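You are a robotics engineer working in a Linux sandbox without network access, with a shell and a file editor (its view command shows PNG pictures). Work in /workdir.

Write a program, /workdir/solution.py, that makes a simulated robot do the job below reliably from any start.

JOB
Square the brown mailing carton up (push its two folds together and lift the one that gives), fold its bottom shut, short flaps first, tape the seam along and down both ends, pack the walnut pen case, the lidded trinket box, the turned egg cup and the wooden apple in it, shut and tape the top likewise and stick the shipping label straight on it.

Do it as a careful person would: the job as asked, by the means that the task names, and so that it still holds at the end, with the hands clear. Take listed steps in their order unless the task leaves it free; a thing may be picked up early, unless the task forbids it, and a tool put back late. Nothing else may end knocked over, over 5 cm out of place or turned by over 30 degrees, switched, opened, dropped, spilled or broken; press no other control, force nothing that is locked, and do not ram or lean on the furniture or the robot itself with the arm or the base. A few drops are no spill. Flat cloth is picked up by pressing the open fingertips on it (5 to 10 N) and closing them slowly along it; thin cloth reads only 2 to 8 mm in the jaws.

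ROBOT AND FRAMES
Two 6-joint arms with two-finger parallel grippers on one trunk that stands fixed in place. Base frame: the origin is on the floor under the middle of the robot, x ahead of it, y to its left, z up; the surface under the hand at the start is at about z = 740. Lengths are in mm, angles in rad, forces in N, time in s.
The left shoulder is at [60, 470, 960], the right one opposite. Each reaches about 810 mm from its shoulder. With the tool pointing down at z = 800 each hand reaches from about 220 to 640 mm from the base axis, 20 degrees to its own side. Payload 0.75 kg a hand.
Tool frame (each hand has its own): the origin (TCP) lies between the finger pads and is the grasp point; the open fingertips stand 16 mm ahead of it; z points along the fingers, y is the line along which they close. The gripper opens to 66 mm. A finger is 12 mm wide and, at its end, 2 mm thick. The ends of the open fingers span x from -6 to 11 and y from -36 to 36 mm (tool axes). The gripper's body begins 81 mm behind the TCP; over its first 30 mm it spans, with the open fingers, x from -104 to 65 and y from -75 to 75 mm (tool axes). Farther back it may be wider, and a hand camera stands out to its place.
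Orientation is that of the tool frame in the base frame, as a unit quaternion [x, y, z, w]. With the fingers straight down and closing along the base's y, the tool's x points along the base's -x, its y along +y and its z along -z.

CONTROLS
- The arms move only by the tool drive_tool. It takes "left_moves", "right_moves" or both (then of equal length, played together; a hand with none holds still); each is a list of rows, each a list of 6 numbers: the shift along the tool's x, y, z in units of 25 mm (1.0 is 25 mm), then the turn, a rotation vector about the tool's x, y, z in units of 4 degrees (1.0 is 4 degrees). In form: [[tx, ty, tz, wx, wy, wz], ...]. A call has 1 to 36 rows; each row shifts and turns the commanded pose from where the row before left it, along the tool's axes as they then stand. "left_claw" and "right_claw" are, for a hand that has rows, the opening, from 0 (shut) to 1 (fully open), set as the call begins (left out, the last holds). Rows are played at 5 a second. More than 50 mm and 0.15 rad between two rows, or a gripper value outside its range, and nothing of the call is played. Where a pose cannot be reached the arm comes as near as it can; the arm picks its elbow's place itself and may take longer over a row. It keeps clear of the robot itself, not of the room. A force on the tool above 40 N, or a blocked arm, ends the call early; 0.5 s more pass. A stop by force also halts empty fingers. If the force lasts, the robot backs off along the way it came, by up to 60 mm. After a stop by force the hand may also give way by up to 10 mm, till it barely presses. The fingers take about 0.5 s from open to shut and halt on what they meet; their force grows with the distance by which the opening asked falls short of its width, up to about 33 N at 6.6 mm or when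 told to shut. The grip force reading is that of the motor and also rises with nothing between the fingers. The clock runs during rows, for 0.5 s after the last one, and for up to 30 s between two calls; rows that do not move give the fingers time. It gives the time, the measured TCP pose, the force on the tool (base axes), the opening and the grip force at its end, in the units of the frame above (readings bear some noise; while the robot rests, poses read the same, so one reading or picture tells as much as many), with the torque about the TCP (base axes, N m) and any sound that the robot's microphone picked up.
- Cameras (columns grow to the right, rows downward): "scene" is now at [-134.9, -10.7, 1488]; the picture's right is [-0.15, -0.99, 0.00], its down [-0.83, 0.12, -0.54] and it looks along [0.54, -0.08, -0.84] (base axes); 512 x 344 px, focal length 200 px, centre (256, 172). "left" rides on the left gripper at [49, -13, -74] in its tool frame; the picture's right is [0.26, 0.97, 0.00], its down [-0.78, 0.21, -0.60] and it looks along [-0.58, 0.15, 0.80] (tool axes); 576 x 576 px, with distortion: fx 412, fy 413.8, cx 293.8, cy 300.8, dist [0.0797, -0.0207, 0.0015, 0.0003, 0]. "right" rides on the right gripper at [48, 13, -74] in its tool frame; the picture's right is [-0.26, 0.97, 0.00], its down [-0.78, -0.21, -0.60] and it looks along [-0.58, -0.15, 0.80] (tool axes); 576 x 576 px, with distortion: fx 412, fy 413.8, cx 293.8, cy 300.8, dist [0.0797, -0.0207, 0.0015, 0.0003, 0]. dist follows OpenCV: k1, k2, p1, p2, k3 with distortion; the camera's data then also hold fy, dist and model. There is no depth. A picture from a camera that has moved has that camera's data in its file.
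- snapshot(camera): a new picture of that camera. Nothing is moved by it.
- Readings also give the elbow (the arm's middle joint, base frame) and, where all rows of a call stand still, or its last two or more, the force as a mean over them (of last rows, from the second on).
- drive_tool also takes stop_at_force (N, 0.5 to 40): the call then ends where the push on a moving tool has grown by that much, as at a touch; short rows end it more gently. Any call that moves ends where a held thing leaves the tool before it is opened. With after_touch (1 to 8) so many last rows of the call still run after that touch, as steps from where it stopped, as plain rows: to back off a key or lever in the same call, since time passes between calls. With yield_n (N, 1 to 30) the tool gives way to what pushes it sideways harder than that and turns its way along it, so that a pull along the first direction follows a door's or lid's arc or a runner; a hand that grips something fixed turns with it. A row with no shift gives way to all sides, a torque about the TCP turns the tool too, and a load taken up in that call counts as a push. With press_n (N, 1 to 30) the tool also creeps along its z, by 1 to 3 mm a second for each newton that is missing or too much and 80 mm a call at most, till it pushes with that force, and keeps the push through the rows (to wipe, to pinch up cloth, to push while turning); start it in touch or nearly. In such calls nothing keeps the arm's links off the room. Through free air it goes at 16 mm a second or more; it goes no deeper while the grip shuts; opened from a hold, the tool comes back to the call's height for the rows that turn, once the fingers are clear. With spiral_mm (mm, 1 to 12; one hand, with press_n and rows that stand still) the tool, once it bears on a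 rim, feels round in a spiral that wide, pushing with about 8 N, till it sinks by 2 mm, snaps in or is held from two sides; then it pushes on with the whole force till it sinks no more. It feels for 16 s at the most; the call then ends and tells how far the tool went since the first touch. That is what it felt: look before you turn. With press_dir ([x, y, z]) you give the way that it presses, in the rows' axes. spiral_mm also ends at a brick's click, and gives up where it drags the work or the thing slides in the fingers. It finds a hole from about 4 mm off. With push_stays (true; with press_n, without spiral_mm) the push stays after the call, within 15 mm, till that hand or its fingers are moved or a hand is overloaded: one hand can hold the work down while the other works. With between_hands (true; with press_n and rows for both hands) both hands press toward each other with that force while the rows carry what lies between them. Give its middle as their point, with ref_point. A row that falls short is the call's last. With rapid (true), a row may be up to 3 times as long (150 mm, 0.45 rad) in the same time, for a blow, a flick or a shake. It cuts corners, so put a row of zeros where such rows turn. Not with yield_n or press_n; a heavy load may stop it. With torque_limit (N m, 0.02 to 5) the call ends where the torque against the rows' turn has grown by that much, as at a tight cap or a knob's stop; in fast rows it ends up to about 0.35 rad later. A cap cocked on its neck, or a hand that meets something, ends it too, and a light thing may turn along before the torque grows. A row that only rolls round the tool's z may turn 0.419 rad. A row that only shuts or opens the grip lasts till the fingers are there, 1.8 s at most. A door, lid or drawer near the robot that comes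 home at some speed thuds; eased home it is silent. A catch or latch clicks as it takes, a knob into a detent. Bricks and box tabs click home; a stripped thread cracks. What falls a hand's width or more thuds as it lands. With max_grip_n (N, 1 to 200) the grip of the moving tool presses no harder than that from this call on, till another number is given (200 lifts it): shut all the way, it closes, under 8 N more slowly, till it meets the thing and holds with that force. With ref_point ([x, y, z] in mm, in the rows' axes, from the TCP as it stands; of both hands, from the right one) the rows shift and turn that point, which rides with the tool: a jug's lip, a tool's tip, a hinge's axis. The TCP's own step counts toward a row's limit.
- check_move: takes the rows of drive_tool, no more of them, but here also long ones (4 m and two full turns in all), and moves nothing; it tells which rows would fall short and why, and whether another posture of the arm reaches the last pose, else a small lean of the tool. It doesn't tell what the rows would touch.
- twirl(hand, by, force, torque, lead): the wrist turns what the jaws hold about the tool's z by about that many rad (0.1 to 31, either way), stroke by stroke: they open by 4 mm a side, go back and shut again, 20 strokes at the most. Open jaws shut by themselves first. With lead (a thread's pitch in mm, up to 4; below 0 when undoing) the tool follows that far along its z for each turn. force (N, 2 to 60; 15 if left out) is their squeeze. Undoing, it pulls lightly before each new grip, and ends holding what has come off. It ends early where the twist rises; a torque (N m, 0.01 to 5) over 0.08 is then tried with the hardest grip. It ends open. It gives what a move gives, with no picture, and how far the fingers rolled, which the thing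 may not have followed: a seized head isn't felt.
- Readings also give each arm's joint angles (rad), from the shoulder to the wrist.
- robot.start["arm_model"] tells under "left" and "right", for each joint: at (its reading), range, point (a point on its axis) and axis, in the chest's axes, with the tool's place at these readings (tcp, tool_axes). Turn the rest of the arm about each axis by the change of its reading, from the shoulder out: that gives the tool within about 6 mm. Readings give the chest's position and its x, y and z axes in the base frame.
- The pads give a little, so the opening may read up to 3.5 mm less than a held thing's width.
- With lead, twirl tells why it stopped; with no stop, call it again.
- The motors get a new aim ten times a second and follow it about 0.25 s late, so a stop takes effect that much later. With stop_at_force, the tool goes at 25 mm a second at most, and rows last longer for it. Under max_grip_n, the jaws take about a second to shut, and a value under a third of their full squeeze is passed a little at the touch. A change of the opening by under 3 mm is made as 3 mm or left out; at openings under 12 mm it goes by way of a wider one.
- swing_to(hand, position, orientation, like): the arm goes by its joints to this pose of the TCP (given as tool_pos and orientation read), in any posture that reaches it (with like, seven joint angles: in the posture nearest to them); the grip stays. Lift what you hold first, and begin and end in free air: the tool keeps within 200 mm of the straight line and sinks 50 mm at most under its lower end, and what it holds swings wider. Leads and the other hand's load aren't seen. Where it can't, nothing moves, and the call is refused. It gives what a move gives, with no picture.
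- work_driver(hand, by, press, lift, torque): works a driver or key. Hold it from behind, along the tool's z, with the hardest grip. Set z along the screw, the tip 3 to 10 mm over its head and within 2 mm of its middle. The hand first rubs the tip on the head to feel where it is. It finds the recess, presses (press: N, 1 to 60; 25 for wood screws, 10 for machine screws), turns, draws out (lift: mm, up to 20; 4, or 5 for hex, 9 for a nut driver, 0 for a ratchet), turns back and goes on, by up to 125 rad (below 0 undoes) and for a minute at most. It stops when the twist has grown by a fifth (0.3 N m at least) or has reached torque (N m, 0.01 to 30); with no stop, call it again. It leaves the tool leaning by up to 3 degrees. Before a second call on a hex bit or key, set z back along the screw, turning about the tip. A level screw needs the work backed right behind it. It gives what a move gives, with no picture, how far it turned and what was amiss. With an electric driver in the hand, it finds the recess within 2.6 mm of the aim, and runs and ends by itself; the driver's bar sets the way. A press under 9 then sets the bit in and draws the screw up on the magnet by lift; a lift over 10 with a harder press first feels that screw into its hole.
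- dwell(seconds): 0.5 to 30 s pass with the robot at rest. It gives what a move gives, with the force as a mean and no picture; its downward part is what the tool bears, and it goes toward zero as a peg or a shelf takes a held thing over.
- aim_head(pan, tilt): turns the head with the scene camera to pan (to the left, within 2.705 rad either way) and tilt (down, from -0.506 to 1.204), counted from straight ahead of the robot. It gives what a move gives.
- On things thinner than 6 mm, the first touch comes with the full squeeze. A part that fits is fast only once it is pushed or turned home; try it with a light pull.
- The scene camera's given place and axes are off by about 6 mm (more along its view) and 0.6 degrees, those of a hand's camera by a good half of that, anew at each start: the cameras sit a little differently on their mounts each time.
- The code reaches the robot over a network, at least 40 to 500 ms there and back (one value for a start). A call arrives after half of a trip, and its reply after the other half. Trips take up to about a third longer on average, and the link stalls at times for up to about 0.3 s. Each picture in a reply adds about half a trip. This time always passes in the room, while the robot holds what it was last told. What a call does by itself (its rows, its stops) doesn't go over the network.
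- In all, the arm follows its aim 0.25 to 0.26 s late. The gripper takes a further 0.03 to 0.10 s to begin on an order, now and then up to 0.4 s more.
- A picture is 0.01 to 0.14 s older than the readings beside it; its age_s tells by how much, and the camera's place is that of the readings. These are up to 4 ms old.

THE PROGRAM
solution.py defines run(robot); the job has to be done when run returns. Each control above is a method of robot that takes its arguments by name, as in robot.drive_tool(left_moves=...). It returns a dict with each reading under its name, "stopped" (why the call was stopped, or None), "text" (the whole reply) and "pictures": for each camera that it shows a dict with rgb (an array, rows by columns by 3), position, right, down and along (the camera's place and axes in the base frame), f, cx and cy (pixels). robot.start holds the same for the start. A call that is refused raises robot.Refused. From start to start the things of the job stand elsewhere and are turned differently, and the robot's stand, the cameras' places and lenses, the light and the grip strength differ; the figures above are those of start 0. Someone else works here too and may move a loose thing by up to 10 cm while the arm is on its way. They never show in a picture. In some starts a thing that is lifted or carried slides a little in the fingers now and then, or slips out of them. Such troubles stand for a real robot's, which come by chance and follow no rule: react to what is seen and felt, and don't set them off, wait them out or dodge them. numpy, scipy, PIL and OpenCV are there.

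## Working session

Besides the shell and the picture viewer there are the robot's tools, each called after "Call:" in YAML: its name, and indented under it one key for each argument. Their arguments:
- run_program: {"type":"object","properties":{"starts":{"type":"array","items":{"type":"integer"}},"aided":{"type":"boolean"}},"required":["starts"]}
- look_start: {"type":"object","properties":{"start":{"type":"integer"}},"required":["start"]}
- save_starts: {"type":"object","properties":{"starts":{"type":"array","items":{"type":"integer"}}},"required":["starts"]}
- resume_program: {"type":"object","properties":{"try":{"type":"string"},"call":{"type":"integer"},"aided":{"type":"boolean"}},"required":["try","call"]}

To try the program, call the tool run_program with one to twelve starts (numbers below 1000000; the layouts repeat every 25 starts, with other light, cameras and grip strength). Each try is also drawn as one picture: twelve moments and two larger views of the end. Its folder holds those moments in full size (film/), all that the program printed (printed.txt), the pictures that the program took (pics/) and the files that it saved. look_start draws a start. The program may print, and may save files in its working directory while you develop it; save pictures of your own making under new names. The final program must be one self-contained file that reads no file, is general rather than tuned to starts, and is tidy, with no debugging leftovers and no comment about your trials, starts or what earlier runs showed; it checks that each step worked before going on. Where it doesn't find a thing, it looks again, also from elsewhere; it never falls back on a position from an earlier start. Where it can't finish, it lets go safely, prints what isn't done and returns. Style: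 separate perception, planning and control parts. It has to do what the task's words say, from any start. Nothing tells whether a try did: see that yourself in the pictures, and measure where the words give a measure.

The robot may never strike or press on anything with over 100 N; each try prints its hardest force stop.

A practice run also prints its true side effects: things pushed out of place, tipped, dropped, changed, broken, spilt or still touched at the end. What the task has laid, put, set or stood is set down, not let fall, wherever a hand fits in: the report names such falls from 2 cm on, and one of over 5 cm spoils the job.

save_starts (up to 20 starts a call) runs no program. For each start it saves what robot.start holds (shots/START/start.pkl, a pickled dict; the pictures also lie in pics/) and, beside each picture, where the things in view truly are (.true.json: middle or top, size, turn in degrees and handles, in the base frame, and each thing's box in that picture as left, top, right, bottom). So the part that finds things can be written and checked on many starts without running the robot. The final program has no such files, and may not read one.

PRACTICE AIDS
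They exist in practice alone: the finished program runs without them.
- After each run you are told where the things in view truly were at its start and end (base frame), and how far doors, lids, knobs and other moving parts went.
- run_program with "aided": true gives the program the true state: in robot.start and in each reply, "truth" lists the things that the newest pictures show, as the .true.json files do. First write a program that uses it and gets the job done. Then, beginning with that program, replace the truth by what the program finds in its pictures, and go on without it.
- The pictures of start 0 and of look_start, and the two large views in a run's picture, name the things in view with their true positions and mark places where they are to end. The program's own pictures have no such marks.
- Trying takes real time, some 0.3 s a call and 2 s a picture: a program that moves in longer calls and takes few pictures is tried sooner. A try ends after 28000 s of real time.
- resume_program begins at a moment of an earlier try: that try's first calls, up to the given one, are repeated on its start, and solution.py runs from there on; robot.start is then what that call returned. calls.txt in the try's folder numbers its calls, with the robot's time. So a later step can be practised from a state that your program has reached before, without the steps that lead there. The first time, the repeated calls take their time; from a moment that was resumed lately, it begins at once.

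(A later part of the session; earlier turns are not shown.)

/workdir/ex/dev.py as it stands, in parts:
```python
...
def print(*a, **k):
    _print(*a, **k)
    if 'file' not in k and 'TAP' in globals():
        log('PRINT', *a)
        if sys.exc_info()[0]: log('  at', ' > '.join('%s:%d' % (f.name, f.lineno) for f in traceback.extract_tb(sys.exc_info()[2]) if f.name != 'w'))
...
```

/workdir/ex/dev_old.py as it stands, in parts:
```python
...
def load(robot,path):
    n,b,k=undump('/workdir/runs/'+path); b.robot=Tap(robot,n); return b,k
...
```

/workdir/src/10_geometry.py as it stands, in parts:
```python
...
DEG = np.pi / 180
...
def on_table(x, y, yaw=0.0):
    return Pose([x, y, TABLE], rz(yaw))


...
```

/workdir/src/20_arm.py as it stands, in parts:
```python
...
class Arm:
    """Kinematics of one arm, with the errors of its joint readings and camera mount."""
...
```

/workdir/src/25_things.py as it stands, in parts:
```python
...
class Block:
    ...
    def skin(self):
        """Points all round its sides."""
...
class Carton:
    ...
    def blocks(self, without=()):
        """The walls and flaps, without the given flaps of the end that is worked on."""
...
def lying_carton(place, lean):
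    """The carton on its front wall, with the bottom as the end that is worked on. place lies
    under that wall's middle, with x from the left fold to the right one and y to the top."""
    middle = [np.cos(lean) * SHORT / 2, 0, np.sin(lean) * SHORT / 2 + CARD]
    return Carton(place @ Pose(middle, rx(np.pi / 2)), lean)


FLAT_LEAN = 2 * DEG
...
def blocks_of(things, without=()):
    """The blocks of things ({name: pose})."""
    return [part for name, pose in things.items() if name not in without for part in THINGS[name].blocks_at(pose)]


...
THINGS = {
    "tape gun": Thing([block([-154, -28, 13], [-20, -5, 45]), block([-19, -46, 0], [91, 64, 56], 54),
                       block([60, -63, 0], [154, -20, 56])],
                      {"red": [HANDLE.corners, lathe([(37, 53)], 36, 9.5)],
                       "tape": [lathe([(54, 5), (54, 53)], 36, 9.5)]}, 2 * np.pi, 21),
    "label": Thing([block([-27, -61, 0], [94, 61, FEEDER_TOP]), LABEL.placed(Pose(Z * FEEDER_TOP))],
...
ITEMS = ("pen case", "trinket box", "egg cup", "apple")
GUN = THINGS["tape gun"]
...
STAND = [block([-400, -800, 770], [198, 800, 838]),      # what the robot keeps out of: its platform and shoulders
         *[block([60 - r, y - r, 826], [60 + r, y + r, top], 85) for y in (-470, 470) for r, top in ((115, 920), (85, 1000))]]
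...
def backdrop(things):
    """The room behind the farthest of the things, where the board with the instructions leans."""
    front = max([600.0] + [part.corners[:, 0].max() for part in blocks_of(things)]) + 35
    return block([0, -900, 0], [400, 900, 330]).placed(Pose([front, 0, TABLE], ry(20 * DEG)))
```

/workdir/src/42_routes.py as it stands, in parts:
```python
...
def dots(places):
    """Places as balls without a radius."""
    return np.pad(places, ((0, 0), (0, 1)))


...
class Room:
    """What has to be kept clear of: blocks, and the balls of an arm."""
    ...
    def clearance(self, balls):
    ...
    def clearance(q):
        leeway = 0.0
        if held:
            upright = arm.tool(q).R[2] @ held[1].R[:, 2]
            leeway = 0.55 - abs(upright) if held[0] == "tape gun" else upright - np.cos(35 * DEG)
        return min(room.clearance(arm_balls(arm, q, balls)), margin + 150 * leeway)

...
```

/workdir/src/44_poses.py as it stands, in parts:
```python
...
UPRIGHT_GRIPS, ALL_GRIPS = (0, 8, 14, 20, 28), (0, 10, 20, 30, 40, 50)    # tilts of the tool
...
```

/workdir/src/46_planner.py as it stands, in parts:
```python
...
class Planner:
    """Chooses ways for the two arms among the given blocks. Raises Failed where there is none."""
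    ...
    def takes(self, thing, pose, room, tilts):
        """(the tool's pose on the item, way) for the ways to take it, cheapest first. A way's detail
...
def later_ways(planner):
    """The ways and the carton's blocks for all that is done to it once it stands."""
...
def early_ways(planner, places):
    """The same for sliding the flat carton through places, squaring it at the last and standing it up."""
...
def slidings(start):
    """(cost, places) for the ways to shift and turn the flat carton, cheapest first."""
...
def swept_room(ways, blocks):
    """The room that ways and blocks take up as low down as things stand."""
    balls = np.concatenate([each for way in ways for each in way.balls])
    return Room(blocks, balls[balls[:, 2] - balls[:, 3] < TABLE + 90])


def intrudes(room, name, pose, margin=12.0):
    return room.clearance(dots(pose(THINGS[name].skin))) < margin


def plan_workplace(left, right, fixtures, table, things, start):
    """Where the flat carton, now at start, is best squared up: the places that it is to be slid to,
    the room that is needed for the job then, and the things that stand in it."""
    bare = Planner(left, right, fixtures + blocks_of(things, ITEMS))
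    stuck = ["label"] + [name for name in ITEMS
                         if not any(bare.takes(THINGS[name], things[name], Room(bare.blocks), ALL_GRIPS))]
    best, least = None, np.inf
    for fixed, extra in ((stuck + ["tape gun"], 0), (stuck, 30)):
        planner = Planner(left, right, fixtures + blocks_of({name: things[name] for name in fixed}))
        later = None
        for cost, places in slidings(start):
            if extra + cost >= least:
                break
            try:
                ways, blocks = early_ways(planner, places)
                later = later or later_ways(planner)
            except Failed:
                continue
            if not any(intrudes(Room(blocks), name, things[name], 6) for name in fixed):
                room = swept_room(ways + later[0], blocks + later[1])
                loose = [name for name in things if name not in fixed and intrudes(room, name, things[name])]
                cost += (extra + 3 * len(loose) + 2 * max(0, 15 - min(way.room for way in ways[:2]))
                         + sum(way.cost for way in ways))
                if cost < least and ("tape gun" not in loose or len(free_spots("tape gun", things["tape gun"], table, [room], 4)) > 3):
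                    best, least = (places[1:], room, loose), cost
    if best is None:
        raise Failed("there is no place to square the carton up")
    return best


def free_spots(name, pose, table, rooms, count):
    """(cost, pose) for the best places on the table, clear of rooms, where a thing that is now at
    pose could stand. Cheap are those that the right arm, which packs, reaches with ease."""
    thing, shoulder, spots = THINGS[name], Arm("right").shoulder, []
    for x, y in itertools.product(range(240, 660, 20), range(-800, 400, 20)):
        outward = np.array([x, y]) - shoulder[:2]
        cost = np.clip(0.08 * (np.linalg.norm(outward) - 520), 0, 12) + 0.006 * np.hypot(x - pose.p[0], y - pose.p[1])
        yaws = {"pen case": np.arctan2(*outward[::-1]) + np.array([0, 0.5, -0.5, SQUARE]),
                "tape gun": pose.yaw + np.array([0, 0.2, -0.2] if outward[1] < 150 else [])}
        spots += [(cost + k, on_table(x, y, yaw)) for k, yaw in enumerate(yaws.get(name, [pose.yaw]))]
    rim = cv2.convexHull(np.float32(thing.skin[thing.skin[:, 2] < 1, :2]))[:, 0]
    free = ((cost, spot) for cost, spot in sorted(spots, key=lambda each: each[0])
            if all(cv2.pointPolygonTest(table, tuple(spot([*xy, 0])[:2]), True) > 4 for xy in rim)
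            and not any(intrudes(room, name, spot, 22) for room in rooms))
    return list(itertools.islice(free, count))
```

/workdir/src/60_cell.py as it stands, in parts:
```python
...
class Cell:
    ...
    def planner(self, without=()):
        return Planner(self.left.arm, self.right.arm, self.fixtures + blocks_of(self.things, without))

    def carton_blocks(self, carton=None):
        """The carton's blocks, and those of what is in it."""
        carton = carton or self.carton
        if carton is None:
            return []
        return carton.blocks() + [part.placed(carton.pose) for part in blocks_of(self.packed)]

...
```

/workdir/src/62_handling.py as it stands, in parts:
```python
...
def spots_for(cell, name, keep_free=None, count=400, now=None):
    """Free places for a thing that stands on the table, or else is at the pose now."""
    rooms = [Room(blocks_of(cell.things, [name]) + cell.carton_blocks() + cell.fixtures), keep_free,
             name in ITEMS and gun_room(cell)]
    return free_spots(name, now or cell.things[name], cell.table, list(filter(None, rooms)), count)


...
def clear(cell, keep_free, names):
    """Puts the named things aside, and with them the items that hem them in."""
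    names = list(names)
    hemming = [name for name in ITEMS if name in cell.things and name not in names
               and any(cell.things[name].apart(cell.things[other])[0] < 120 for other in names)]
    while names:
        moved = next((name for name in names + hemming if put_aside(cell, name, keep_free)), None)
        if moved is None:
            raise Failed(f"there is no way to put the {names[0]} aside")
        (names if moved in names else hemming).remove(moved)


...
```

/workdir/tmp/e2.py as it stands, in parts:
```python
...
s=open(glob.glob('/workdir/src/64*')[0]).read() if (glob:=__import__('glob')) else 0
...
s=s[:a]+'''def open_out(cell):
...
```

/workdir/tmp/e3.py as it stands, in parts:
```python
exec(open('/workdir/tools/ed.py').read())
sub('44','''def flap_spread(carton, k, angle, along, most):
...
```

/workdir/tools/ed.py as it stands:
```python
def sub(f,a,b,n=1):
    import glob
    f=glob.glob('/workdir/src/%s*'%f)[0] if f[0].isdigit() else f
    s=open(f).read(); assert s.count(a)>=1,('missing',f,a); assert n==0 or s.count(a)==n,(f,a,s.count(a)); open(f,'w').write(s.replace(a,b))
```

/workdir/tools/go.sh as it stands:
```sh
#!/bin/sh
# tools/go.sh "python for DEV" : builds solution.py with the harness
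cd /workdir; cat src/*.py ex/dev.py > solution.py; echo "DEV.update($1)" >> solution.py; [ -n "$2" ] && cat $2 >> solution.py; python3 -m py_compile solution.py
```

```bash
cd /workdir && python3 - <<'E'
exec(open('/workdir/tools/ed.py').read())
sub('46',"pose.yaw + np.array([0, 0.2, -0.2] if outward[1] < 150 else [])","pose.yaw + np.array([0, 0.2, -0.2, -0.4] if outward[1] < 150 else [])")
sub('46',"intrudes(room, name, spot, 22)","intrudes(room, name, spot, 18)")
sub('46','''if cost < least and ("tape gun" not in loose or len(free_spots("tape gun", things["tape gun"], table, [room], 4)) > 3):''','''rooms = [room, Room(planner.blocks + lying_carton(start, FLAT_LEAN).blocks())]
                if cost < least and ("tape gun" not in loose or free_spots("tape gun", things["tape gun"], table, rooms, 2)[1:]):''')
E
cat > tools/mock_more2.py <<'E'
_pa=put_aside
def put_aside(cell,name,keep):
    if name=='tape gun':
        sp=spots_for(cell,name,keep); print('gun spots',[(s.p[:2].round().tolist(),round(s.yaw/DEG)) for c,s in sp[:8]], cell.things[name].p, cell.things[name].yaw/DEG)
    r=_pa(cell,name,keep); print('   aside',name,r, cell.things[name].p[:2])
    if not r and name in ITEMS:
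        P=cell.planner([name]); print('   takes',[(t.arm.name[0],round(t.room),round(t.cost,1)) for g,t in P.takes(THINGS[name],cell.things[name],Room(P.blocks+cell.carton_blocks()),ALL_GRIPS)],'spots',sorted({tuple(s.p[:2].astype(int).tolist()) for c,s in spots_for(cell,name,keep)})[:30])
    return r
E
cat tools/mock_more2.py >> tools/mock_more.py; python3 tools/mock.py 18 22 2>&1 | grep -v "gz" | cut -c1-450 | head -40; cp tmp/mm.py tools/mock_more.py
```

```text
LAYOUT 18
   workplace [(364, -152, -98), (378, -140, -98)] ['trinket box', 'apple', 'pen case', 'egg cup'] 3s
   aside trinket box True [ 300. -580.]
   aside apple True [ 440. -600.]
   aside pen case False [578.   9.]
   takes [('r', 7, 4.8), ('r', 11, 4.9), ('r', 18, 6.0), ('r', 4, 6.1), ('r', 9, 6.6), ('r', 15, 6.7), ('r', 30, 7.8), ('r', 30, 7.9), ('r', 15, 9.0), ('r', 4, 9.1)] spots [(300, 180), (300, 200), (600, 40)]
   aside egg cup True [ 580. -440.]
   aside pen case False [578.   9.]
   takes [('r', 7, 4.8), ('r', 11, 4.9), ('r', 18, 6.0), ('r', 4, 6.1), ('r', 9, 6.6), ('r', 15, 6.7), ('r', 30, 7.8), ('r', 30, 7.9), ('r', 15, 9.0), ('r', 4, 9.1)] spots [(300, 180), (300, 200), (360, 180), (600, 40)]
  FAILED make room : there is no way to put the pen case aside @ make_room:2753 > clear:2288
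LAYOUT 22
  FAILED make room : there is no place to square the carton up @ make_room:2751 > plan_workplace:82 > plan_workplace:1666
```

```bash
cd /workdir && python3 - <<'E'
exec(open('/workdir/tools/ed.py').read())
sub('62',"    names = list(names)\n    hemming","    names = sorted(names, key=lambda name: -np.ptp(THINGS[name].skin[:, 0]))    # the big ones first\n    hemming")
E
cat > tmp/p3.py <<'E'
import glob,sys,pickle,collections
exec(''.join(open(f).read() for f in sorted(glob.glob('/workdir/src/*.py'))))
L=pickle.load(open('/workdir/tmp/lay2.pkl','rb'))[22]
A=Arm('left'),Arm('right')
T={n:on_table(*v) for n,v in L['things'].items()}; start=on_table(*L['flat']); print({n:(p.p[:2].tolist(),round(p.yaw/DEG)) for n,p in T.items()},start.p,start.yaw/DEG,L['table'].tolist())
planner=Planner(*A,STAND+[backdrop(T)]+blocks_of({'label':T['label']})); later=later_ways(planner); why=collections.Counter()
for cost,places in slidings(start):
    try: ways,blocks=early_ways(planner,places)
    except Failed as e: why[str(e)[-20:]]+=1; continue
    if intrudes(Room(blocks),'label',T['label'],6): why['label']+=1; continue
    room=swept_room(ways+later[0],blocks+later[1])
    sp=free_spots('tape gun',T['tape gun'],L['table'],[room,Room(planner.blocks+lying_carton(start,FLAT_LEAN).blocks())],3)
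    print(round(cost),places[-1].p[:2],round(places[-1].yaw/DEG),[round(w.room) for w in ways],round(room.clearance(dots(T['tape gun'](GUN.skin)))),[(s.p[:2].tolist(),round(s.yaw/DEG)) for c,s in sp])
print(why)
E
python3 tmp/p3.py | cut -c1-420 | head -30
```

```text
{'tape gun': ([411.0, -436.0], 21), 'label': ([458.0, 116.0], 31), 'trinket box': ([290.0, 137.0], -1), 'apple': ([529.0, -15.0], 80), 'pen case': ([560.0, -150.0], -64), 'egg cup': ([313.0, 62.0], 44)} [ 318.99314628 -112.21464171  740.        ] -89.0 [[228.0, 239.99993896484375], [228.0, -647.9999389648438], [891.9998779296875, -647.9999389648438], [891.9998779296875, 239.99993896484375]]
11 [ 390. -215.] -89 [24, 58, 4, 38] -23 [([460.0, -600.0], 21)]
11 [ 402. -215.] -89 [24, 58, 7, 38] -23 []
12 [ 414. -215.] -89 [24, 57, 7, 38] -23 []
12 [ 426. -215.] -89 [23, 57, 7, 38] -23 []
19 [ 426. -215.] -80 [24, 58, 7, 48, 40] -23 []
19 [ 426. -215.] -80 [24, 58, 7, 38, 60] -23 []
Counter({'label': 56, ' stand the carton up': 44, 'o stop the left fold': 40})
```

```bash
cd /workdir && python3 - <<'E'
exec(open('/workdir/tools/ed.py').read())
sub('46',"tuple(spot([*xy, 0])[:2]), True) > 4 for xy in rim)","tuple(spot([*xy, 0])[:2]), True) > 8 for xy in 0.72 * rim)")
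sub('46','''table, rooms, 2)[1:]):''','''table, rooms, 1)):''')
sub('46',"range(240, 660, 20), range(-800, 400, 20)","range(240, 660, 20), range(-800, 400, 15)")
E
cat tools/mock_more2.py >> tools/mock_more.py; python3 tools/mock.py 18 22 2>&1 | grep -v "gz" | cut -c1-350 | head -40; cp tmp/mm.py tools/mock_more.py
```

```text
LAYOUT 18
   workplace [(364, -152, -98), (378, -140, -98)] ['trinket box', 'apple', 'pen case', 'egg cup'] 4s
   aside pen case True [ 440. -605.]
   aside apple True [360. 205.]
   aside trinket box True [ 300. -590.]
   aside egg cup True [ 300. -470.]
   workplace as is 0 [] 1s
   workplace as is 0 [] 1s
  OK calls 636 pics 132 t 1220 cpu 31
LAYOUT 22
   workplace [(390, -215, -89)] ['tape gun', 'trinket box', 'apple', 'pen case', 'egg cup'] 4s
gun spots [([460.0, -605.0], 21), ([460.0, -590.0], 10), ([460.0, -590.0], -2)] [ 411. -436.  740.] 21.0
   HIT right fixture -1 lay_gun:2206<put_aside:2275
   HIT right fixture -5 lay_gun:2210<put_aside:2275
   aside tape gun True [ 460. -605.]
   aside pen case True [ 320. -545.]
   aside apple True [ 580. -440.]
   aside trinket box True [ 580. -515.]
   aside egg cup True [ 300. -605.]
   workplace as is 0 [] 1s
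   HIT right fixture 0 take_gun:2198<tape:2769
   HIT right fixture -1 lay_gun:2206<tape:2772
   HIT right fixture -5 lay_gun:2210<tape:2772
  OK calls 619 pics 116 t 1194 cpu 35
```

```bash
cd /workdir && tools/go.sh "tries=3" && sed -n '/^    steps = JOB.steps()/,$p' ex/dev.py | head -40
```

```text
    steps = JOB.steps()
    try:
        for i in range(first, len(steps)):
            what, step = steps[i]
            if TAP.n >= DEV['call']: dump((what, JOB, TAP.T, TAP.W, TAP.t), 'ck_%02d_%04d.pkl' % (i, TAP.n))
            log('STEP', i, what, 't%.0f' % TAP.t)
            if not JOB.do(what, step):
                print('Not done from', what, 'call', TAP.n); return
            if what == DEV['last']: break
    except Ended: pass
    print('ended at call', TAP.n)
_recover = Job.recover
def recover(job, *a):
    DEV['tries'] = DEV.get('tries', 0) - 1
    print('failed at call', TAP.n)
    if DEV['tries'] < 0: raise Ended
    return _recover(job, *a)
Job.recover = recover
```

Call:
run_program:
  starts: [0,2,4,6,8,10]
  aided: true

```text
start 0: the program ran to its end; ended at 1508 s after 916 calls; force stops 0; side effects: order carton back top is still touched; order carton front top is still touched; tape gun is still touched; picture: runs/067_start0/film.png
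truly, at the start (base frame, mm): walnut pen case middle [636.0, -228.0, 753.0], turned 27.0 degrees; brown mailing carton inside top [409.0, -170.0, 813.0], turned -115.0 degrees; lidded trinket box middle [300.0, 0.0, 761.0], turned -50.0 degrees; turned egg cup middle [515.0, -1.0, 761.0], turned 166.0 degrees; wooden apple middle [427.0, 49.0, 760.0], turned -76.0 degrees; shipping label middle [596.0, 50.0, 815.0], turned -96.0 degrees; brown mailing carton left bottom flap middle [389.0, -123.0, 748.0], turned to 0.0 degrees (shut 90.0, open 0.0); brown mailing carton front bottom flap middle [371.0, -153.0, 742.0], turned to 0.0 degrees (shut 90.0, open 0.0); brown mailing carton back bottom flap middle [312.0, -280.0, 751.0], turned to 0.0 degrees (shut 90.0, open 0.0); brown mailing carton back wall middle [390.0, -316.0, 751.0], turned to 178.0 degrees (shut 90.0, open 0.0); brown mailing carton left wall middle [464.0, -157.0, 748.0], turned to 2.0 degrees (shut 90.0, open 0.0); label feeder middle [629.0, 46.0, 777.0], turned -96.0 degrees; brown mailing carton back top flap middle [468.0, -353.0, 751.0], turned to 0.0 degrees (shut 90.0, open 0.0); brown mailing carton front top flap middle [527.0, -226.0, 742.0], turned to 0.0 degrees (shut 90.0, open 0.0); brown mailing carton left top flap middle [539.0, -192.0, 748.0], turned to 0.0 degrees (shut 90.0, open 0.0)
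truly, at the end (base frame, mm): brown mailing carton middle [376.0, -48.0, 792.0], turned -26.0 degrees; shipping label middle [596.0, 50.0, 815.0], turned -96.0 degrees; brown mailing carton left top flap middle [281.0, -81.0, 839.0], turned to 89.9 degrees (shut 90.0, open 0.0); red tape gun middle [568.0, -601.0, 904.0], turned 1.0 degrees; brown mailing carton left wall middle [249.0, -65.0, 792.0], turned to 89.9 degrees (shut 90.0, open 0.0); brown mailing carton front top flap middle [361.0, -80.0, 843.0], turned to 90.2 degrees (shut 90.0, open 0.0); brown mailing carton back top flap middle [329.0, -145.0, 843.0], turned to 90.2 degrees (shut 90.0, open 0.0); brown mailing carton back wall middle [313.0, -177.0, 792.0], turned to 90.1 degrees (shut 90.0, open 0.0); brown mailing carton right top flap middle [409.0, -143.0, 839.0], turned to 89.9 degrees (shut 90.0, open 0.0); brown mailing carton front bottom flap middle [361.0, -80.0, 742.0], turned to 90.0 degrees (shut 90.0, open 0.0); label feeder middle [629.0, 46.0, 777.0], turned -96.0 degrees
truly, parts that move: brown mailing carton left bottom flap turns from 90 (shut) to 0 (open) degrees: 0 at the start, -0.1 to 94.9 on the way, 89.7 at the end; brown mailing carton front bottom flap turns from 90 (shut) to 0 (open) degrees: 0 at the start, -2 to 90.3 on the way, 90 at the end; brown mailing carton back bottom flap turns from 90 (shut) to 0 (open) degrees: 0 at the start, -2.2 to 90.3 on the way, 90 at the end; brown mailing carton back wall turns from 90 (shut) to 0 (open) degrees: 178 at the start, 45 to 178 on the way, 90.1 at the end; brown mailing carton left wall turns from 90 (shut) to 0 (open) degrees: 2 at the start, 2 to 135 on the way, 89.9 at the end; brown mailing carton back top flap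 turns from 90 (shut) to 0 (open) degrees: 0 at the start, -123.6 to 90.3 on the way, 90.2 at the end; brown mailing carton front top flap turns from 90 (shut) to 0 (open) degrees: 0 at the start, -116 to 90.3 on the way, 90.2 at the end; brown mailing carton left top flap turns from 90 (shut) to 0 (open) degrees: 0 at the start, 0 to 94.5 on the way, 89.9 at the end
Trouble with the step 'tape the top': the flaps don't go down.
failed at call 822
Trouble with the step 'tape the top': the flaps don't go down.
failed at call 844
Trouble with the step 'tape the top': there is no room or reach to tape the seam.
failed at call 874
Trouble with the step 'tape the top': there is no room or reach to tape the seam.
failed at call 916
ended at call 916

start 2: the program ran to its end; ended at 1192 s after 682 calls; force stops 0; side effects: none; picture: runs/067_start2/film.png
truly, at the start (base frame, mm): brown mailing carton middle [427.0, -62.0, 742.0], turned -106.0 degrees; walnut pen case middle [642.0, -150.0, 753.0], turned -83.0 degrees; brown mailing carton inside top [384.0, -50.0, 813.0], turned -106.0 degrees; lidded trinket box middle [454.0, 193.0, 761.0], turned 31.0 degrees; turned egg cup middle [445.0, 114.0, 761.0], turned 172.0 degrees; wooden apple middle [282.0, 46.0, 760.0], turned -121.0 degrees; shipping label middle [599.0, 88.0, 815.0], turned -76.0 degrees; brown mailing carton back bottom flap middle [305.0, -172.0, 751.0], turned to 0.0 degrees (shut 90.0, open 0.0); brown mailing carton back wall middle [388.0, -197.0, 751.0], turned to 178.0 degrees (shut 90.0, open 0.0); brown mailing carton front bottom flap middle [344.0, -38.0, 742.0], turned to 0.0 degrees (shut 90.0, open 0.0); brown mailing carton left bottom flap middle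 [358.0, -6.0, 748.0], turned to 0.0 degrees (shut 90.0, open 0.0); brown mailing carton left wall middle [437.0, -29.0, 748.0], turned to 2.0 degrees (shut 90.0, open 0.0); brown mailing carton back top flap middle [471.0, -221.0, 751.0], turned to 0.0 degrees (shut 90.0, open 0.0); brown mailing carton front top flap middle [510.0, -87.0, 742.0], turned to 0.0 degrees (shut 90.0, open 0.0); brown mailing carton left top flap middle [516.0, -52.0, 748.0], turned to 0.0 degrees (shut 90.0, open 0.0); label feeder middle [631.0, 96.0, 777.0], turned -76.0 degrees
truly, at the end (base frame, mm): brown mailing carton middle [412.0, -34.0, 792.0], turned -39.0 degrees; walnut pen case middle [577.0, -78.0, 753.0], turned -82.0 degrees; brown mailing carton inside top [367.0, -90.0, 748.0], turned -39.0 degrees; lidded trinket box middle [278.0, -411.0, 761.0], turned 121.0 degrees; turned egg cup middle [279.0, -487.0, 761.0], turned 8.0 degrees; wooden apple middle [580.0, -442.0, 760.0], turned -105.0 degrees; shipping label middle [599.0, 88.0, 815.0], turned -76.0 degrees; brown mailing carton back top flap middle [302.0, -171.0, 858.0], turned to -64.8 degrees (shut 90.0, open 0.0); brown mailing carton left top flap middle [284.0, -23.0, 875.0], turned to -0.0 degrees (shut 90.0, open 0.0); brown mailing carton back wall middle [322.0, -146.0, 792.0], turned to 90.1 degrees (shut 90.0, open 0.0); brown mailing carton right top flap middle [450.0, -157.0, 875.0], turned to 0.0 degrees (shut 90.0, open 0.0); brown mailing carton left wall middle [284.0, -23.0, 792.0], turned to 89.9 degrees (shut 90.0, open 0.0); brown mailing carton back bottom flap middle [344.0, -118.0, 742.0], turned to 90.1 degrees (shut 90.0, open 0.0); brown mailing carton left bottom flap middle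 [312.0, -45.0, 746.0], turned to 89.8 degrees (shut 90.0, open 0.0); brown mailing carton right wall middle [450.0, -157.0, 792.0], turned to 89.9 degrees (shut 90.0, open 0.0); brown mailing carton front top flap middle [432.0, -9.0, 859.0], turned to -63.0 degrees (shut 90.0, open 0.0)
truly, parts that move: brown mailing carton back bottom flap turns from 90 (shut) to 0 (open) degrees: 0 at the start, -0.8 to 90.3 on the way, 90.1 at the end; brown mailing carton back wall turns from 90 (shut) to 0 (open) degrees: 178 at the start, 45 to 178 on the way, 90.1 at the end; brown mailing carton front bottom flap turns from 90 (shut) to 0 (open) degrees: 0 at the start, -1 to 90.3 on the way, 90.1 at the end; brown mailing carton left bottom flap turns from 90 (shut) to 0 (open) degrees: 0 at the start, 0 to 93.7 on the way, 89.8 at the end; brown mailing carton left wall turns from 90 (shut) to 0 (open) degrees: 2 at the start, 2 to 135 on the way, 89.9 at the end; brown mailing carton back top flap turns from 90 (shut) to 0 (open) degrees: 0 at the start, -122 to 4.2 on the way, -64.8 at the end; brown mailing carton front top flap turns from 90 (shut) to 0 (open) degrees: 0 at the start, -118.8 to 5 on the way, -63 at the end; brown mailing carton left top flap turns from 90 (shut) to 0 (open) degrees: 0 at the start, 0 to 0 on the way, -0 at the end
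Trouble with the step 'spread the flaps': the flaps don't stay spread.
failed at call 551
Trouble with the step 'pack the pen case': the pen case isn't to be seen.
failed at call 636
Trouble with the step 'pack the pen case': the pen case isn't to be seen.
failed at call 659
Trouble with the step 'pack the pen case': the pen case isn't to be seen.
failed at call 682
ended at call 682

start 4: the program ran to its end; ended at 365 s after 196 calls; force stops 0; side effects: none; picture: runs/067_start4/film.png
truly, at the start (base frame, mm): brown mailing carton middle [405.0, -150.0, 742.0], turned -90.0 degrees; walnut pen case middle [667.0, -227.0, 753.0], turned -71.0 degrees; brown mailing carton inside top [360.0, -150.0, 813.0], turned -90.0 degrees; lidded trinket box middle [514.0, 12.0, 761.0], turned -66.0 degrees; turned egg cup middle [420.0, 12.0, 761.0], turned 89.0 degrees; wooden apple middle [360.0, 170.0, 760.0], turned -154.0 degrees; shipping label middle [598.0, 80.0, 815.0], turned -90.0 degrees; brown mailing carton front bottom flap middle [319.0, -150.0, 742.0], turned to 0.0 degrees (shut 90.0, open 0.0); brown mailing carton back bottom flap middle [319.0, -290.0, 751.0], turned to 0.0 degrees (shut 90.0, open 0.0); brown mailing carton back wall middle [405.0, -290.0, 751.0], turned to 178.0 degrees (shut 90.0, open 0.0); brown mailing carton left bottom flap middle [323.0, -115.0, 748.0], turned to 0.0 degrees (shut 90.0, open 0.0); brown mailing carton left wall middle [405.0, -115.0, 748.0], turned to 2.0 degrees (shut 90.0, open 0.0); brown mailing carton front top flap middle [491.0, -150.0, 742.0], turned to 0.0 degrees (shut 90.0, open 0.0); brown mailing carton back top flap middle [491.0, -290.0, 751.0], turned to 0.0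 degrees (shut 90.0, open 0.0); brown mailing carton left top flap middle [487.0, -115.0, 748.0], turned to 0.0 degrees (shut 90.0, open 0.0); red tape gun middle [434.0, -526.0, 769.0], turned 10.0 degrees
truly, at the end (base frame, mm): brown mailing carton middle [416.0, -61.0, 742.0], turned -94.0 degrees; walnut pen case middle [667.0, -227.0, 753.0], turned -71.0 degrees; brown mailing carton inside top [372.0, -58.0, 813.0], turned -94.0 degrees; lidded trinket box middle [566.0, -444.0, 761.0], turned 174.0 degrees; turned egg cup middle [307.0, -503.0, 761.0], turned -16.0 degrees; wooden apple middle [277.0, -438.0, 760.0], turned -19.0 degrees; shipping label middle [598.0, 80.0, 815.0], turned -90.0 degrees; red tape gun middle [434.0, -526.0, 769.0], turned 10.0 degrees
truly, parts that move: brown mailing carton front bottom flap turns from 90 (shut) to 0 (open) degrees: 0 at the start, 0 to 0.8 on the way, 0.7 at the end; brown mailing carton back bottom flap turns from 90 (shut) to 0 (open) degrees: 0 at the start, 0 to 0.4 on the way, 0.4 at the end; brown mailing carton back wall turns from 90 (shut) to 0 (open) degrees: 178 at the start, 89.5 to 178 on the way, 151 at the end; brown mailing carton left bottom flap turns from 90 (shut) to 0 (open) degrees: 0 at the start, 0 to 0 on the way, 0 at the end; brown mailing carton left wall turns from 90 (shut) to 0 (open) degrees: 2 at the start, 2 to 90.5 on the way, 29 at the end; brown mailing carton front top flap turns from 90 (shut) to 0 (open) degrees: 0 at the start, 0 to 1 on the way, 1 at the end; brown mailing carton back top flap turns from 90 (shut) to 0 (open) degrees: 0 at the start, 0 to 0 on the way, 0 at the end; brown mailing carton left top flap turns from 90 (shut) to 0 (open) degrees: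 0 at the start, 0 to 0 on the way, 0 at the end
Trouble with the step 'square the carton up': there is no room or reach to lift the right fold.
failed at call 181
Trouble with the step 'square the carton up': there is no room or reach to lift the right fold.
failed at call 186
Trouble with the step 'square the carton up': there is no room or reach to lift the right fold.
failed at call 191
Trouble with the step 'square the carton up': there is no room or reach to lift the right fold.
failed at call 196
ended at call 196

start 6: the program ran to its end; ended at 1670 s after 973 calls; force stops 0; side effects: none; picture: runs/067_start6/film.png
truly, at the start (base frame, mm): brown mailing carton middle [405.0, -150.0, 742.0], turned -90.0 degrees; walnut pen case middle [634.0, -157.0, 753.0], turned -132.0 degrees; brown mailing carton inside top [360.0, -150.0, 813.0], turned -90.0 degrees; lidded trinket box middle [290.0, 33.0, 761.0], turned 28.0 degrees; turned egg cup middle [325.0, 128.0, 761.0], turned 39.0 degrees; wooden apple middle [458.0, 154.0, 760.0], turned 101.0 degrees; shipping label middle [598.0, 80.0, 815.0], turned -90.0 degrees; brown mailing carton back top flap middle [491.0, -290.0, 751.0], turned to 0.0 degrees (shut 90.0, open 0.0); brown mailing carton back wall middle [405.0, -290.0, 751.0], turned to 178.0 degrees (shut 90.0, open 0.0); brown mailing carton back bottom flap middle [319.0, -290.0, 751.0], turned to 0.0 degrees (shut 90.0, open 0.0); brown mailing carton front top flap middle [491.0, -150.0, 742.0], turned to 0.0 degrees (shut 90.0, open 0.0); brown mailing carton left top flap middle [487.0, -115.0, 748.0], turned to 0.0 degrees (shut 90.0, open 0.0); brown mailing carton left wall middle [405.0, -115.0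, 748.0], turned to 2.0 degrees (shut 90.0, open 0.0); brown mailing carton front bottom flap middle [319.0, -150.0, 742.0], turned to 0.0 degrees (shut 90.0, open 0.0); brown mailing carton left bottom flap middle [323.0, -115.0, 748.0], turned to 0.0 degrees (shut 90.0, open 0.0); red tape gun middle [434.0, -526.0, 769.0], turned 10.0 degrees
truly, at the end (base frame, mm): brown mailing carton middle [356.0, -67.0, 792.0], turned -20.0 degrees; turned egg cup middle [366.0, -154.0, 794.0], turned 122.0 degrees; shipping label middle [598.0, 80.0, 815.0], turned -90.0 degrees; brown mailing carton back top flap middle [313.0, -186.0, 875.0], turned to 27.4 degrees (shut 90.0, open 0.0); red tape gun middle [438.0, -526.0, 769.0], turned 10.0 degrees
truly, parts that move: brown mailing carton back top flap turns from 90 (shut) to 0 (open) degrees: 0 at the start, -124.9 to 90.3 on the way, 27.4 at the end; brown mailing carton back wall turns from 90 (shut) to 0 (open) degrees: 178 at the start, 45 to 178 on the way, 90.1 at the end; brown mailing carton back bottom flap turns from 90 (shut) to 0 (open) degrees: 0 at the start, -2.8 to 90.3 on the way, 89.9 at the end; brown mailing carton front top flap turns from 90 (shut) to 0 (open) degrees: 0 at the start, -117 to 62.6 on the way, 3.4 at the end; brown mailing carton left top flap turns from 90 (shut) to 0 (open) degrees: 0 at the start, 0 to 93.6 on the way, 83.4 at the end; brown mailing carton left wall turns from 90 (shut) to 0 (open) degrees: 2 at the start, 2 to 135 on the way, 89.9 at the end; brown mailing carton front bottom flap turns from 90 (shut) to 0 (open) degrees: 0 at the start, -2.9 to 90.3 on the way, 89.9 at the end; brown mailing carton left bottom flap turns from 90 (shut) to 0 (open) degrees: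 0 at the start, -0.2 to 92.6 on the way, 89.7 at the end
Trouble with the step 'tape the top': there is no room or reach to tape the seam.
failed at call 859
Trouble with the step 'tape the top': there is no room or reach to tape the seam.
failed at call 901
Trouble with the step 'tape the top': there is no room or reach to tape the seam.
failed at call 951
Trouble with the step 'tape the top': there is no room or reach to hold the flaps down.
failed at call 973
ended at call 973

start 8: the program ran to its end; ended at 1470 s after 761 calls; force stops 0; side effects: none; picture: runs/067_start8/film.png
truly, at the start (base frame, mm): brown mailing carton middle [381.0, -166.0, 742.0], turned -73.0 degrees; walnut pen case middle [608.0, -129.0, 753.0], turned -177.0 degrees; brown mailing carton inside top [338.0, -179.0, 813.0], turned -73.0 degrees; lidded trinket box middle [348.0, 94.0, 761.0], turned 77.0 degrees; turned egg cup middle [297.0, 12.0, 761.0], turned -122.0 degrees; wooden apple middle [465.0, 20.0, 760.0], turned 117.0 degrees; shipping label middle [610.0, 31.0, 815.0], turned -84.0 degrees; brown mailing carton back bottom flap middle [338.0, -325.0, 751.0], turned to 0.0 degrees (shut 90.0, open 0.0); brown mailing carton front bottom flap middle [298.0, -191.0, 742.0], turned to 0.0 degrees (shut 90.0, open 0.0); brown mailing carton back wall middle [421.0, -300.0, 751.0], turned to 178.0 degrees (shut 90.0, open 0.0); brown mailing carton left bottom flap middle [292.0, -156.0, 748.0], turned to 0.0 degrees (shut 90.0, open 0.0); brown mailing carton left wall middle [371.0, -132.0, 748.0], turned to 2.0 degrees (shut 90.0, open 0.0); brown mailing carton left top flap middle [450.0, -109.0, 748.0], turned to 0.0 degrees (shut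 90.0, open 0.0); brown mailing carton back top flap middle [504.0, -275.0, 751.0], turned to 0.0 degrees (shut 90.0, open 0.0); brown mailing carton front top flap middle [464.0, -141.0, 742.0], turned to 0.0 degrees (shut 90.0, open 0.0); label feeder middle [643.0, 34.0, 777.0], turned -84.0 degrees
truly, at the end (base frame, mm): brown mailing carton middle [264.0, -119.0, 861.0], turned -43.0 degrees; walnut pen case middle [534.0, -623.0, 753.0], turned 162.0 degrees; brown mailing carton inside top [313.0, -67.0, 906.0], turned -43.0 degrees; lidded trinket box middle [330.0, -607.0, 761.0], turned -43.0 degrees; turned egg cup middle [573.0, -443.0, 761.0], turned -63.0 degrees; wooden apple middle [275.0, -454.0, 760.0], turned -48.0 degrees; shipping label middle [610.0, 31.0, 815.0], turned -84.0 degrees; red tape gun middle [418.0, -499.0, 769.0], turned 16.0 degrees; brown mailing carton left bottom flap middle [261.0, -18.0, 908.0], turned to 89.9 degrees (shut 90.0, open 0.0)
truly, parts that move: brown mailing carton back bottom flap turns from 90 (shut) to 0 (open) degrees: 0 at the start, 0 to 90.3 on the way, 90.2 at the end; brown mailing carton front bottom flap turns from 90 (shut) to 0 (open) degrees: 0 at the start, -0.1 to 90.3 on the way, 90.2 at the end; brown mailing carton back wall turns from 90 (shut) to 0 (open) degrees: 178 at the start, 45 to 178 on the way, 90.2 at the end; brown mailing carton left bottom flap turns from 90 (shut) to 0 (open) degrees: 0 at the start, 0 to 93.1 on the way, 89.9 at the end; brown mailing carton left wall turns from 90 (shut) to 0 (open) degrees: 2 at the start, 2 to 135 on the way, 89.8 at the end; brown mailing carton left top flap turns from 90 (shut) to 0 (open) degrees: 0 at the start, 0 to 0 on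 the way, -0 at the end; brown mailing carton back top flap turns from 90 (shut) to 0 (open) degrees: 0 at the start, -0.6 to 8.8 on the way, 0.4 at the end; brown mailing carton front top flap turns from 90 (shut) to 0 (open) degrees: 0 at the start, -0.6 to 6.4 on the way, 0.6 at the end
Trouble with the step 'tape the bottom': the tape isn't on all of the seam.
failed at call 441
Trouble with the step 'tape the bottom': the tape isn't on all of the seam.
failed at call 547
Trouble with the step 'tape the bottom': the tape isn't on all of the seam.
failed at call 655
Trouble with the step 'tape the bottom': the tape isn't on all of the seam.
failed at call 761
ended at call 761

start 10: the program ran to its end; ended at 1008 s after 616 calls; force stops 0; side effects: none; picture: runs/067_start10/film.png
truly, at the start (base frame, mm): walnut pen case middle [657.0, -160.0, 753.0], turned -100.0 degrees; brown mailing carton inside top [329.0, -156.0, 813.0], turned -80.0 degrees; lidded trinket box middle [325.0, 135.0, 761.0], turned -115.0 degrees; turned egg cup middle [635.0, 125.0, 761.0], turned -127.0 degrees; wooden apple middle [493.0, 60.0, 760.0], turned 128.0 degrees; shipping label middle [589.0, 12.0, 815.0], turned -98.0 degrees; brown mailing carton back wall middle [397.0, -287.0, 751.0], turned to 178.0 degrees (shut 90.0, open 0.0); brown mailing carton back top flap middle [482.0, -272.0, 751.0], turned to 0.0 degrees (shut 90.0, open 0.0); brown mailing carton back bottom flap middle [312.0, -301.0, 751.0], turned to 0.0 degrees (shut 90.0, open 0.0); brown mailing carton left wall middle [368.0, -114.0, 748.0], turned to 2.0 degrees (shut 90.0, open 0.0); brown mailing carton front top flap middle [459.0, -134.0, 742.0], turned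 to 0.0 degrees (shut 90.0, open 0.0); brown mailing carton left top flap middle [449.0, -100.0, 748.0], turned to 0.0 degrees (shut 90.0, open 0.0); brown mailing carton front bottom flap middle [288.0, -163.0, 742.0], turned to 0.0 degrees (shut 90.0, open 0.0); brown mailing carton left bottom flap middle [286.0, -128.0, 748.0], turned to 0.0 degrees (shut 90.0, open 0.0); red tape gun middle [454.0, -483.0, 769.0], turned 19.0 degrees; vane hub middle [650.0, 565.0, 753.0], turned -90.0 degrees
truly, at the end (base frame, mm): brown mailing carton middle [293.0, -133.0, 861.0], turned -40.0 degrees; walnut pen case middle [657.0, -160.0, 753.0], turned -100.0 degrees; brown mailing carton inside top [339.0, -78.0, 906.0], turned -40.0 degrees; lidded trinket box middle [286.0, -583.0, 761.0], turned -86.0 degrees; turned egg cup middle [635.0, 125.0, 761.0], turned -127.0 degrees; wooden apple middle [298.0, -405.0, 763.0], turned -46.0 degrees; shipping label middle [589.0, 12.0, 815.0], turned -98.0 degrees; red tape gun middle [447.0, -482.0, 769.0], turned 20.0 degrees; brown mailing carton right bottom flap middle [394.0, -124.0, 908.0], turned to 89.9 degrees (shut 90.0, open 0.0)
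truly, parts that move: brown mailing carton back wall turns from 90 (shut) to 0 (open) degrees: 178 at the start, 45 to 178 on the way, 90.2 at the end; brown mailing carton back top flap turns from 90 (shut) to 0 (open) degrees: 0 at the start, -1.1 to 4.2 on the way, -0 at the end; brown mailing carton back bottom flap turns from 90 (shut) to 0 (open) degrees: 0 at the start, -0.7 to 90.3 on the way, 90.3 at the end; brown mailing carton left wall turns from 90 (shut) to 0 (open) degrees: 2 at the start, 2 to 135 on the way, 89.8 at the end; brown mailing carton front top flap turns from 90 (shut) to 0 (open) degrees: 0 at the start, 0 to 4.4 on the way, 1.2 at the end; brown mailing carton left top flap turns from 90 (shut) to 0 (open) degrees: 0 at the start, 0 to 0 on the way, -0 at the end; brown mailing carton front bottom flap turns from 90 (shut) to 0 (open) degrees: 0 at the start, -1.9 to 90.3 on the way, 90.2 at the end; brown mailing carton left bottom flap turns from 90 (shut) to 0 (open) degrees: 0 at the start, 0 to 94.2 on the way, 89.9 at the end
Trouble with the step 'make room': the fingers missed the apple.
failed at call 121
Trouble with the step 'tape the bottom': the tape isn't on all of the seam.
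failed at call 403
Trouble with the step 'tape the bottom': the tape isn't on all of the seam.
failed at call 511
Trouble with the step 'tape the bottom': the tape isn't on all of the seam.
failed at call 616
ended at call 616
```

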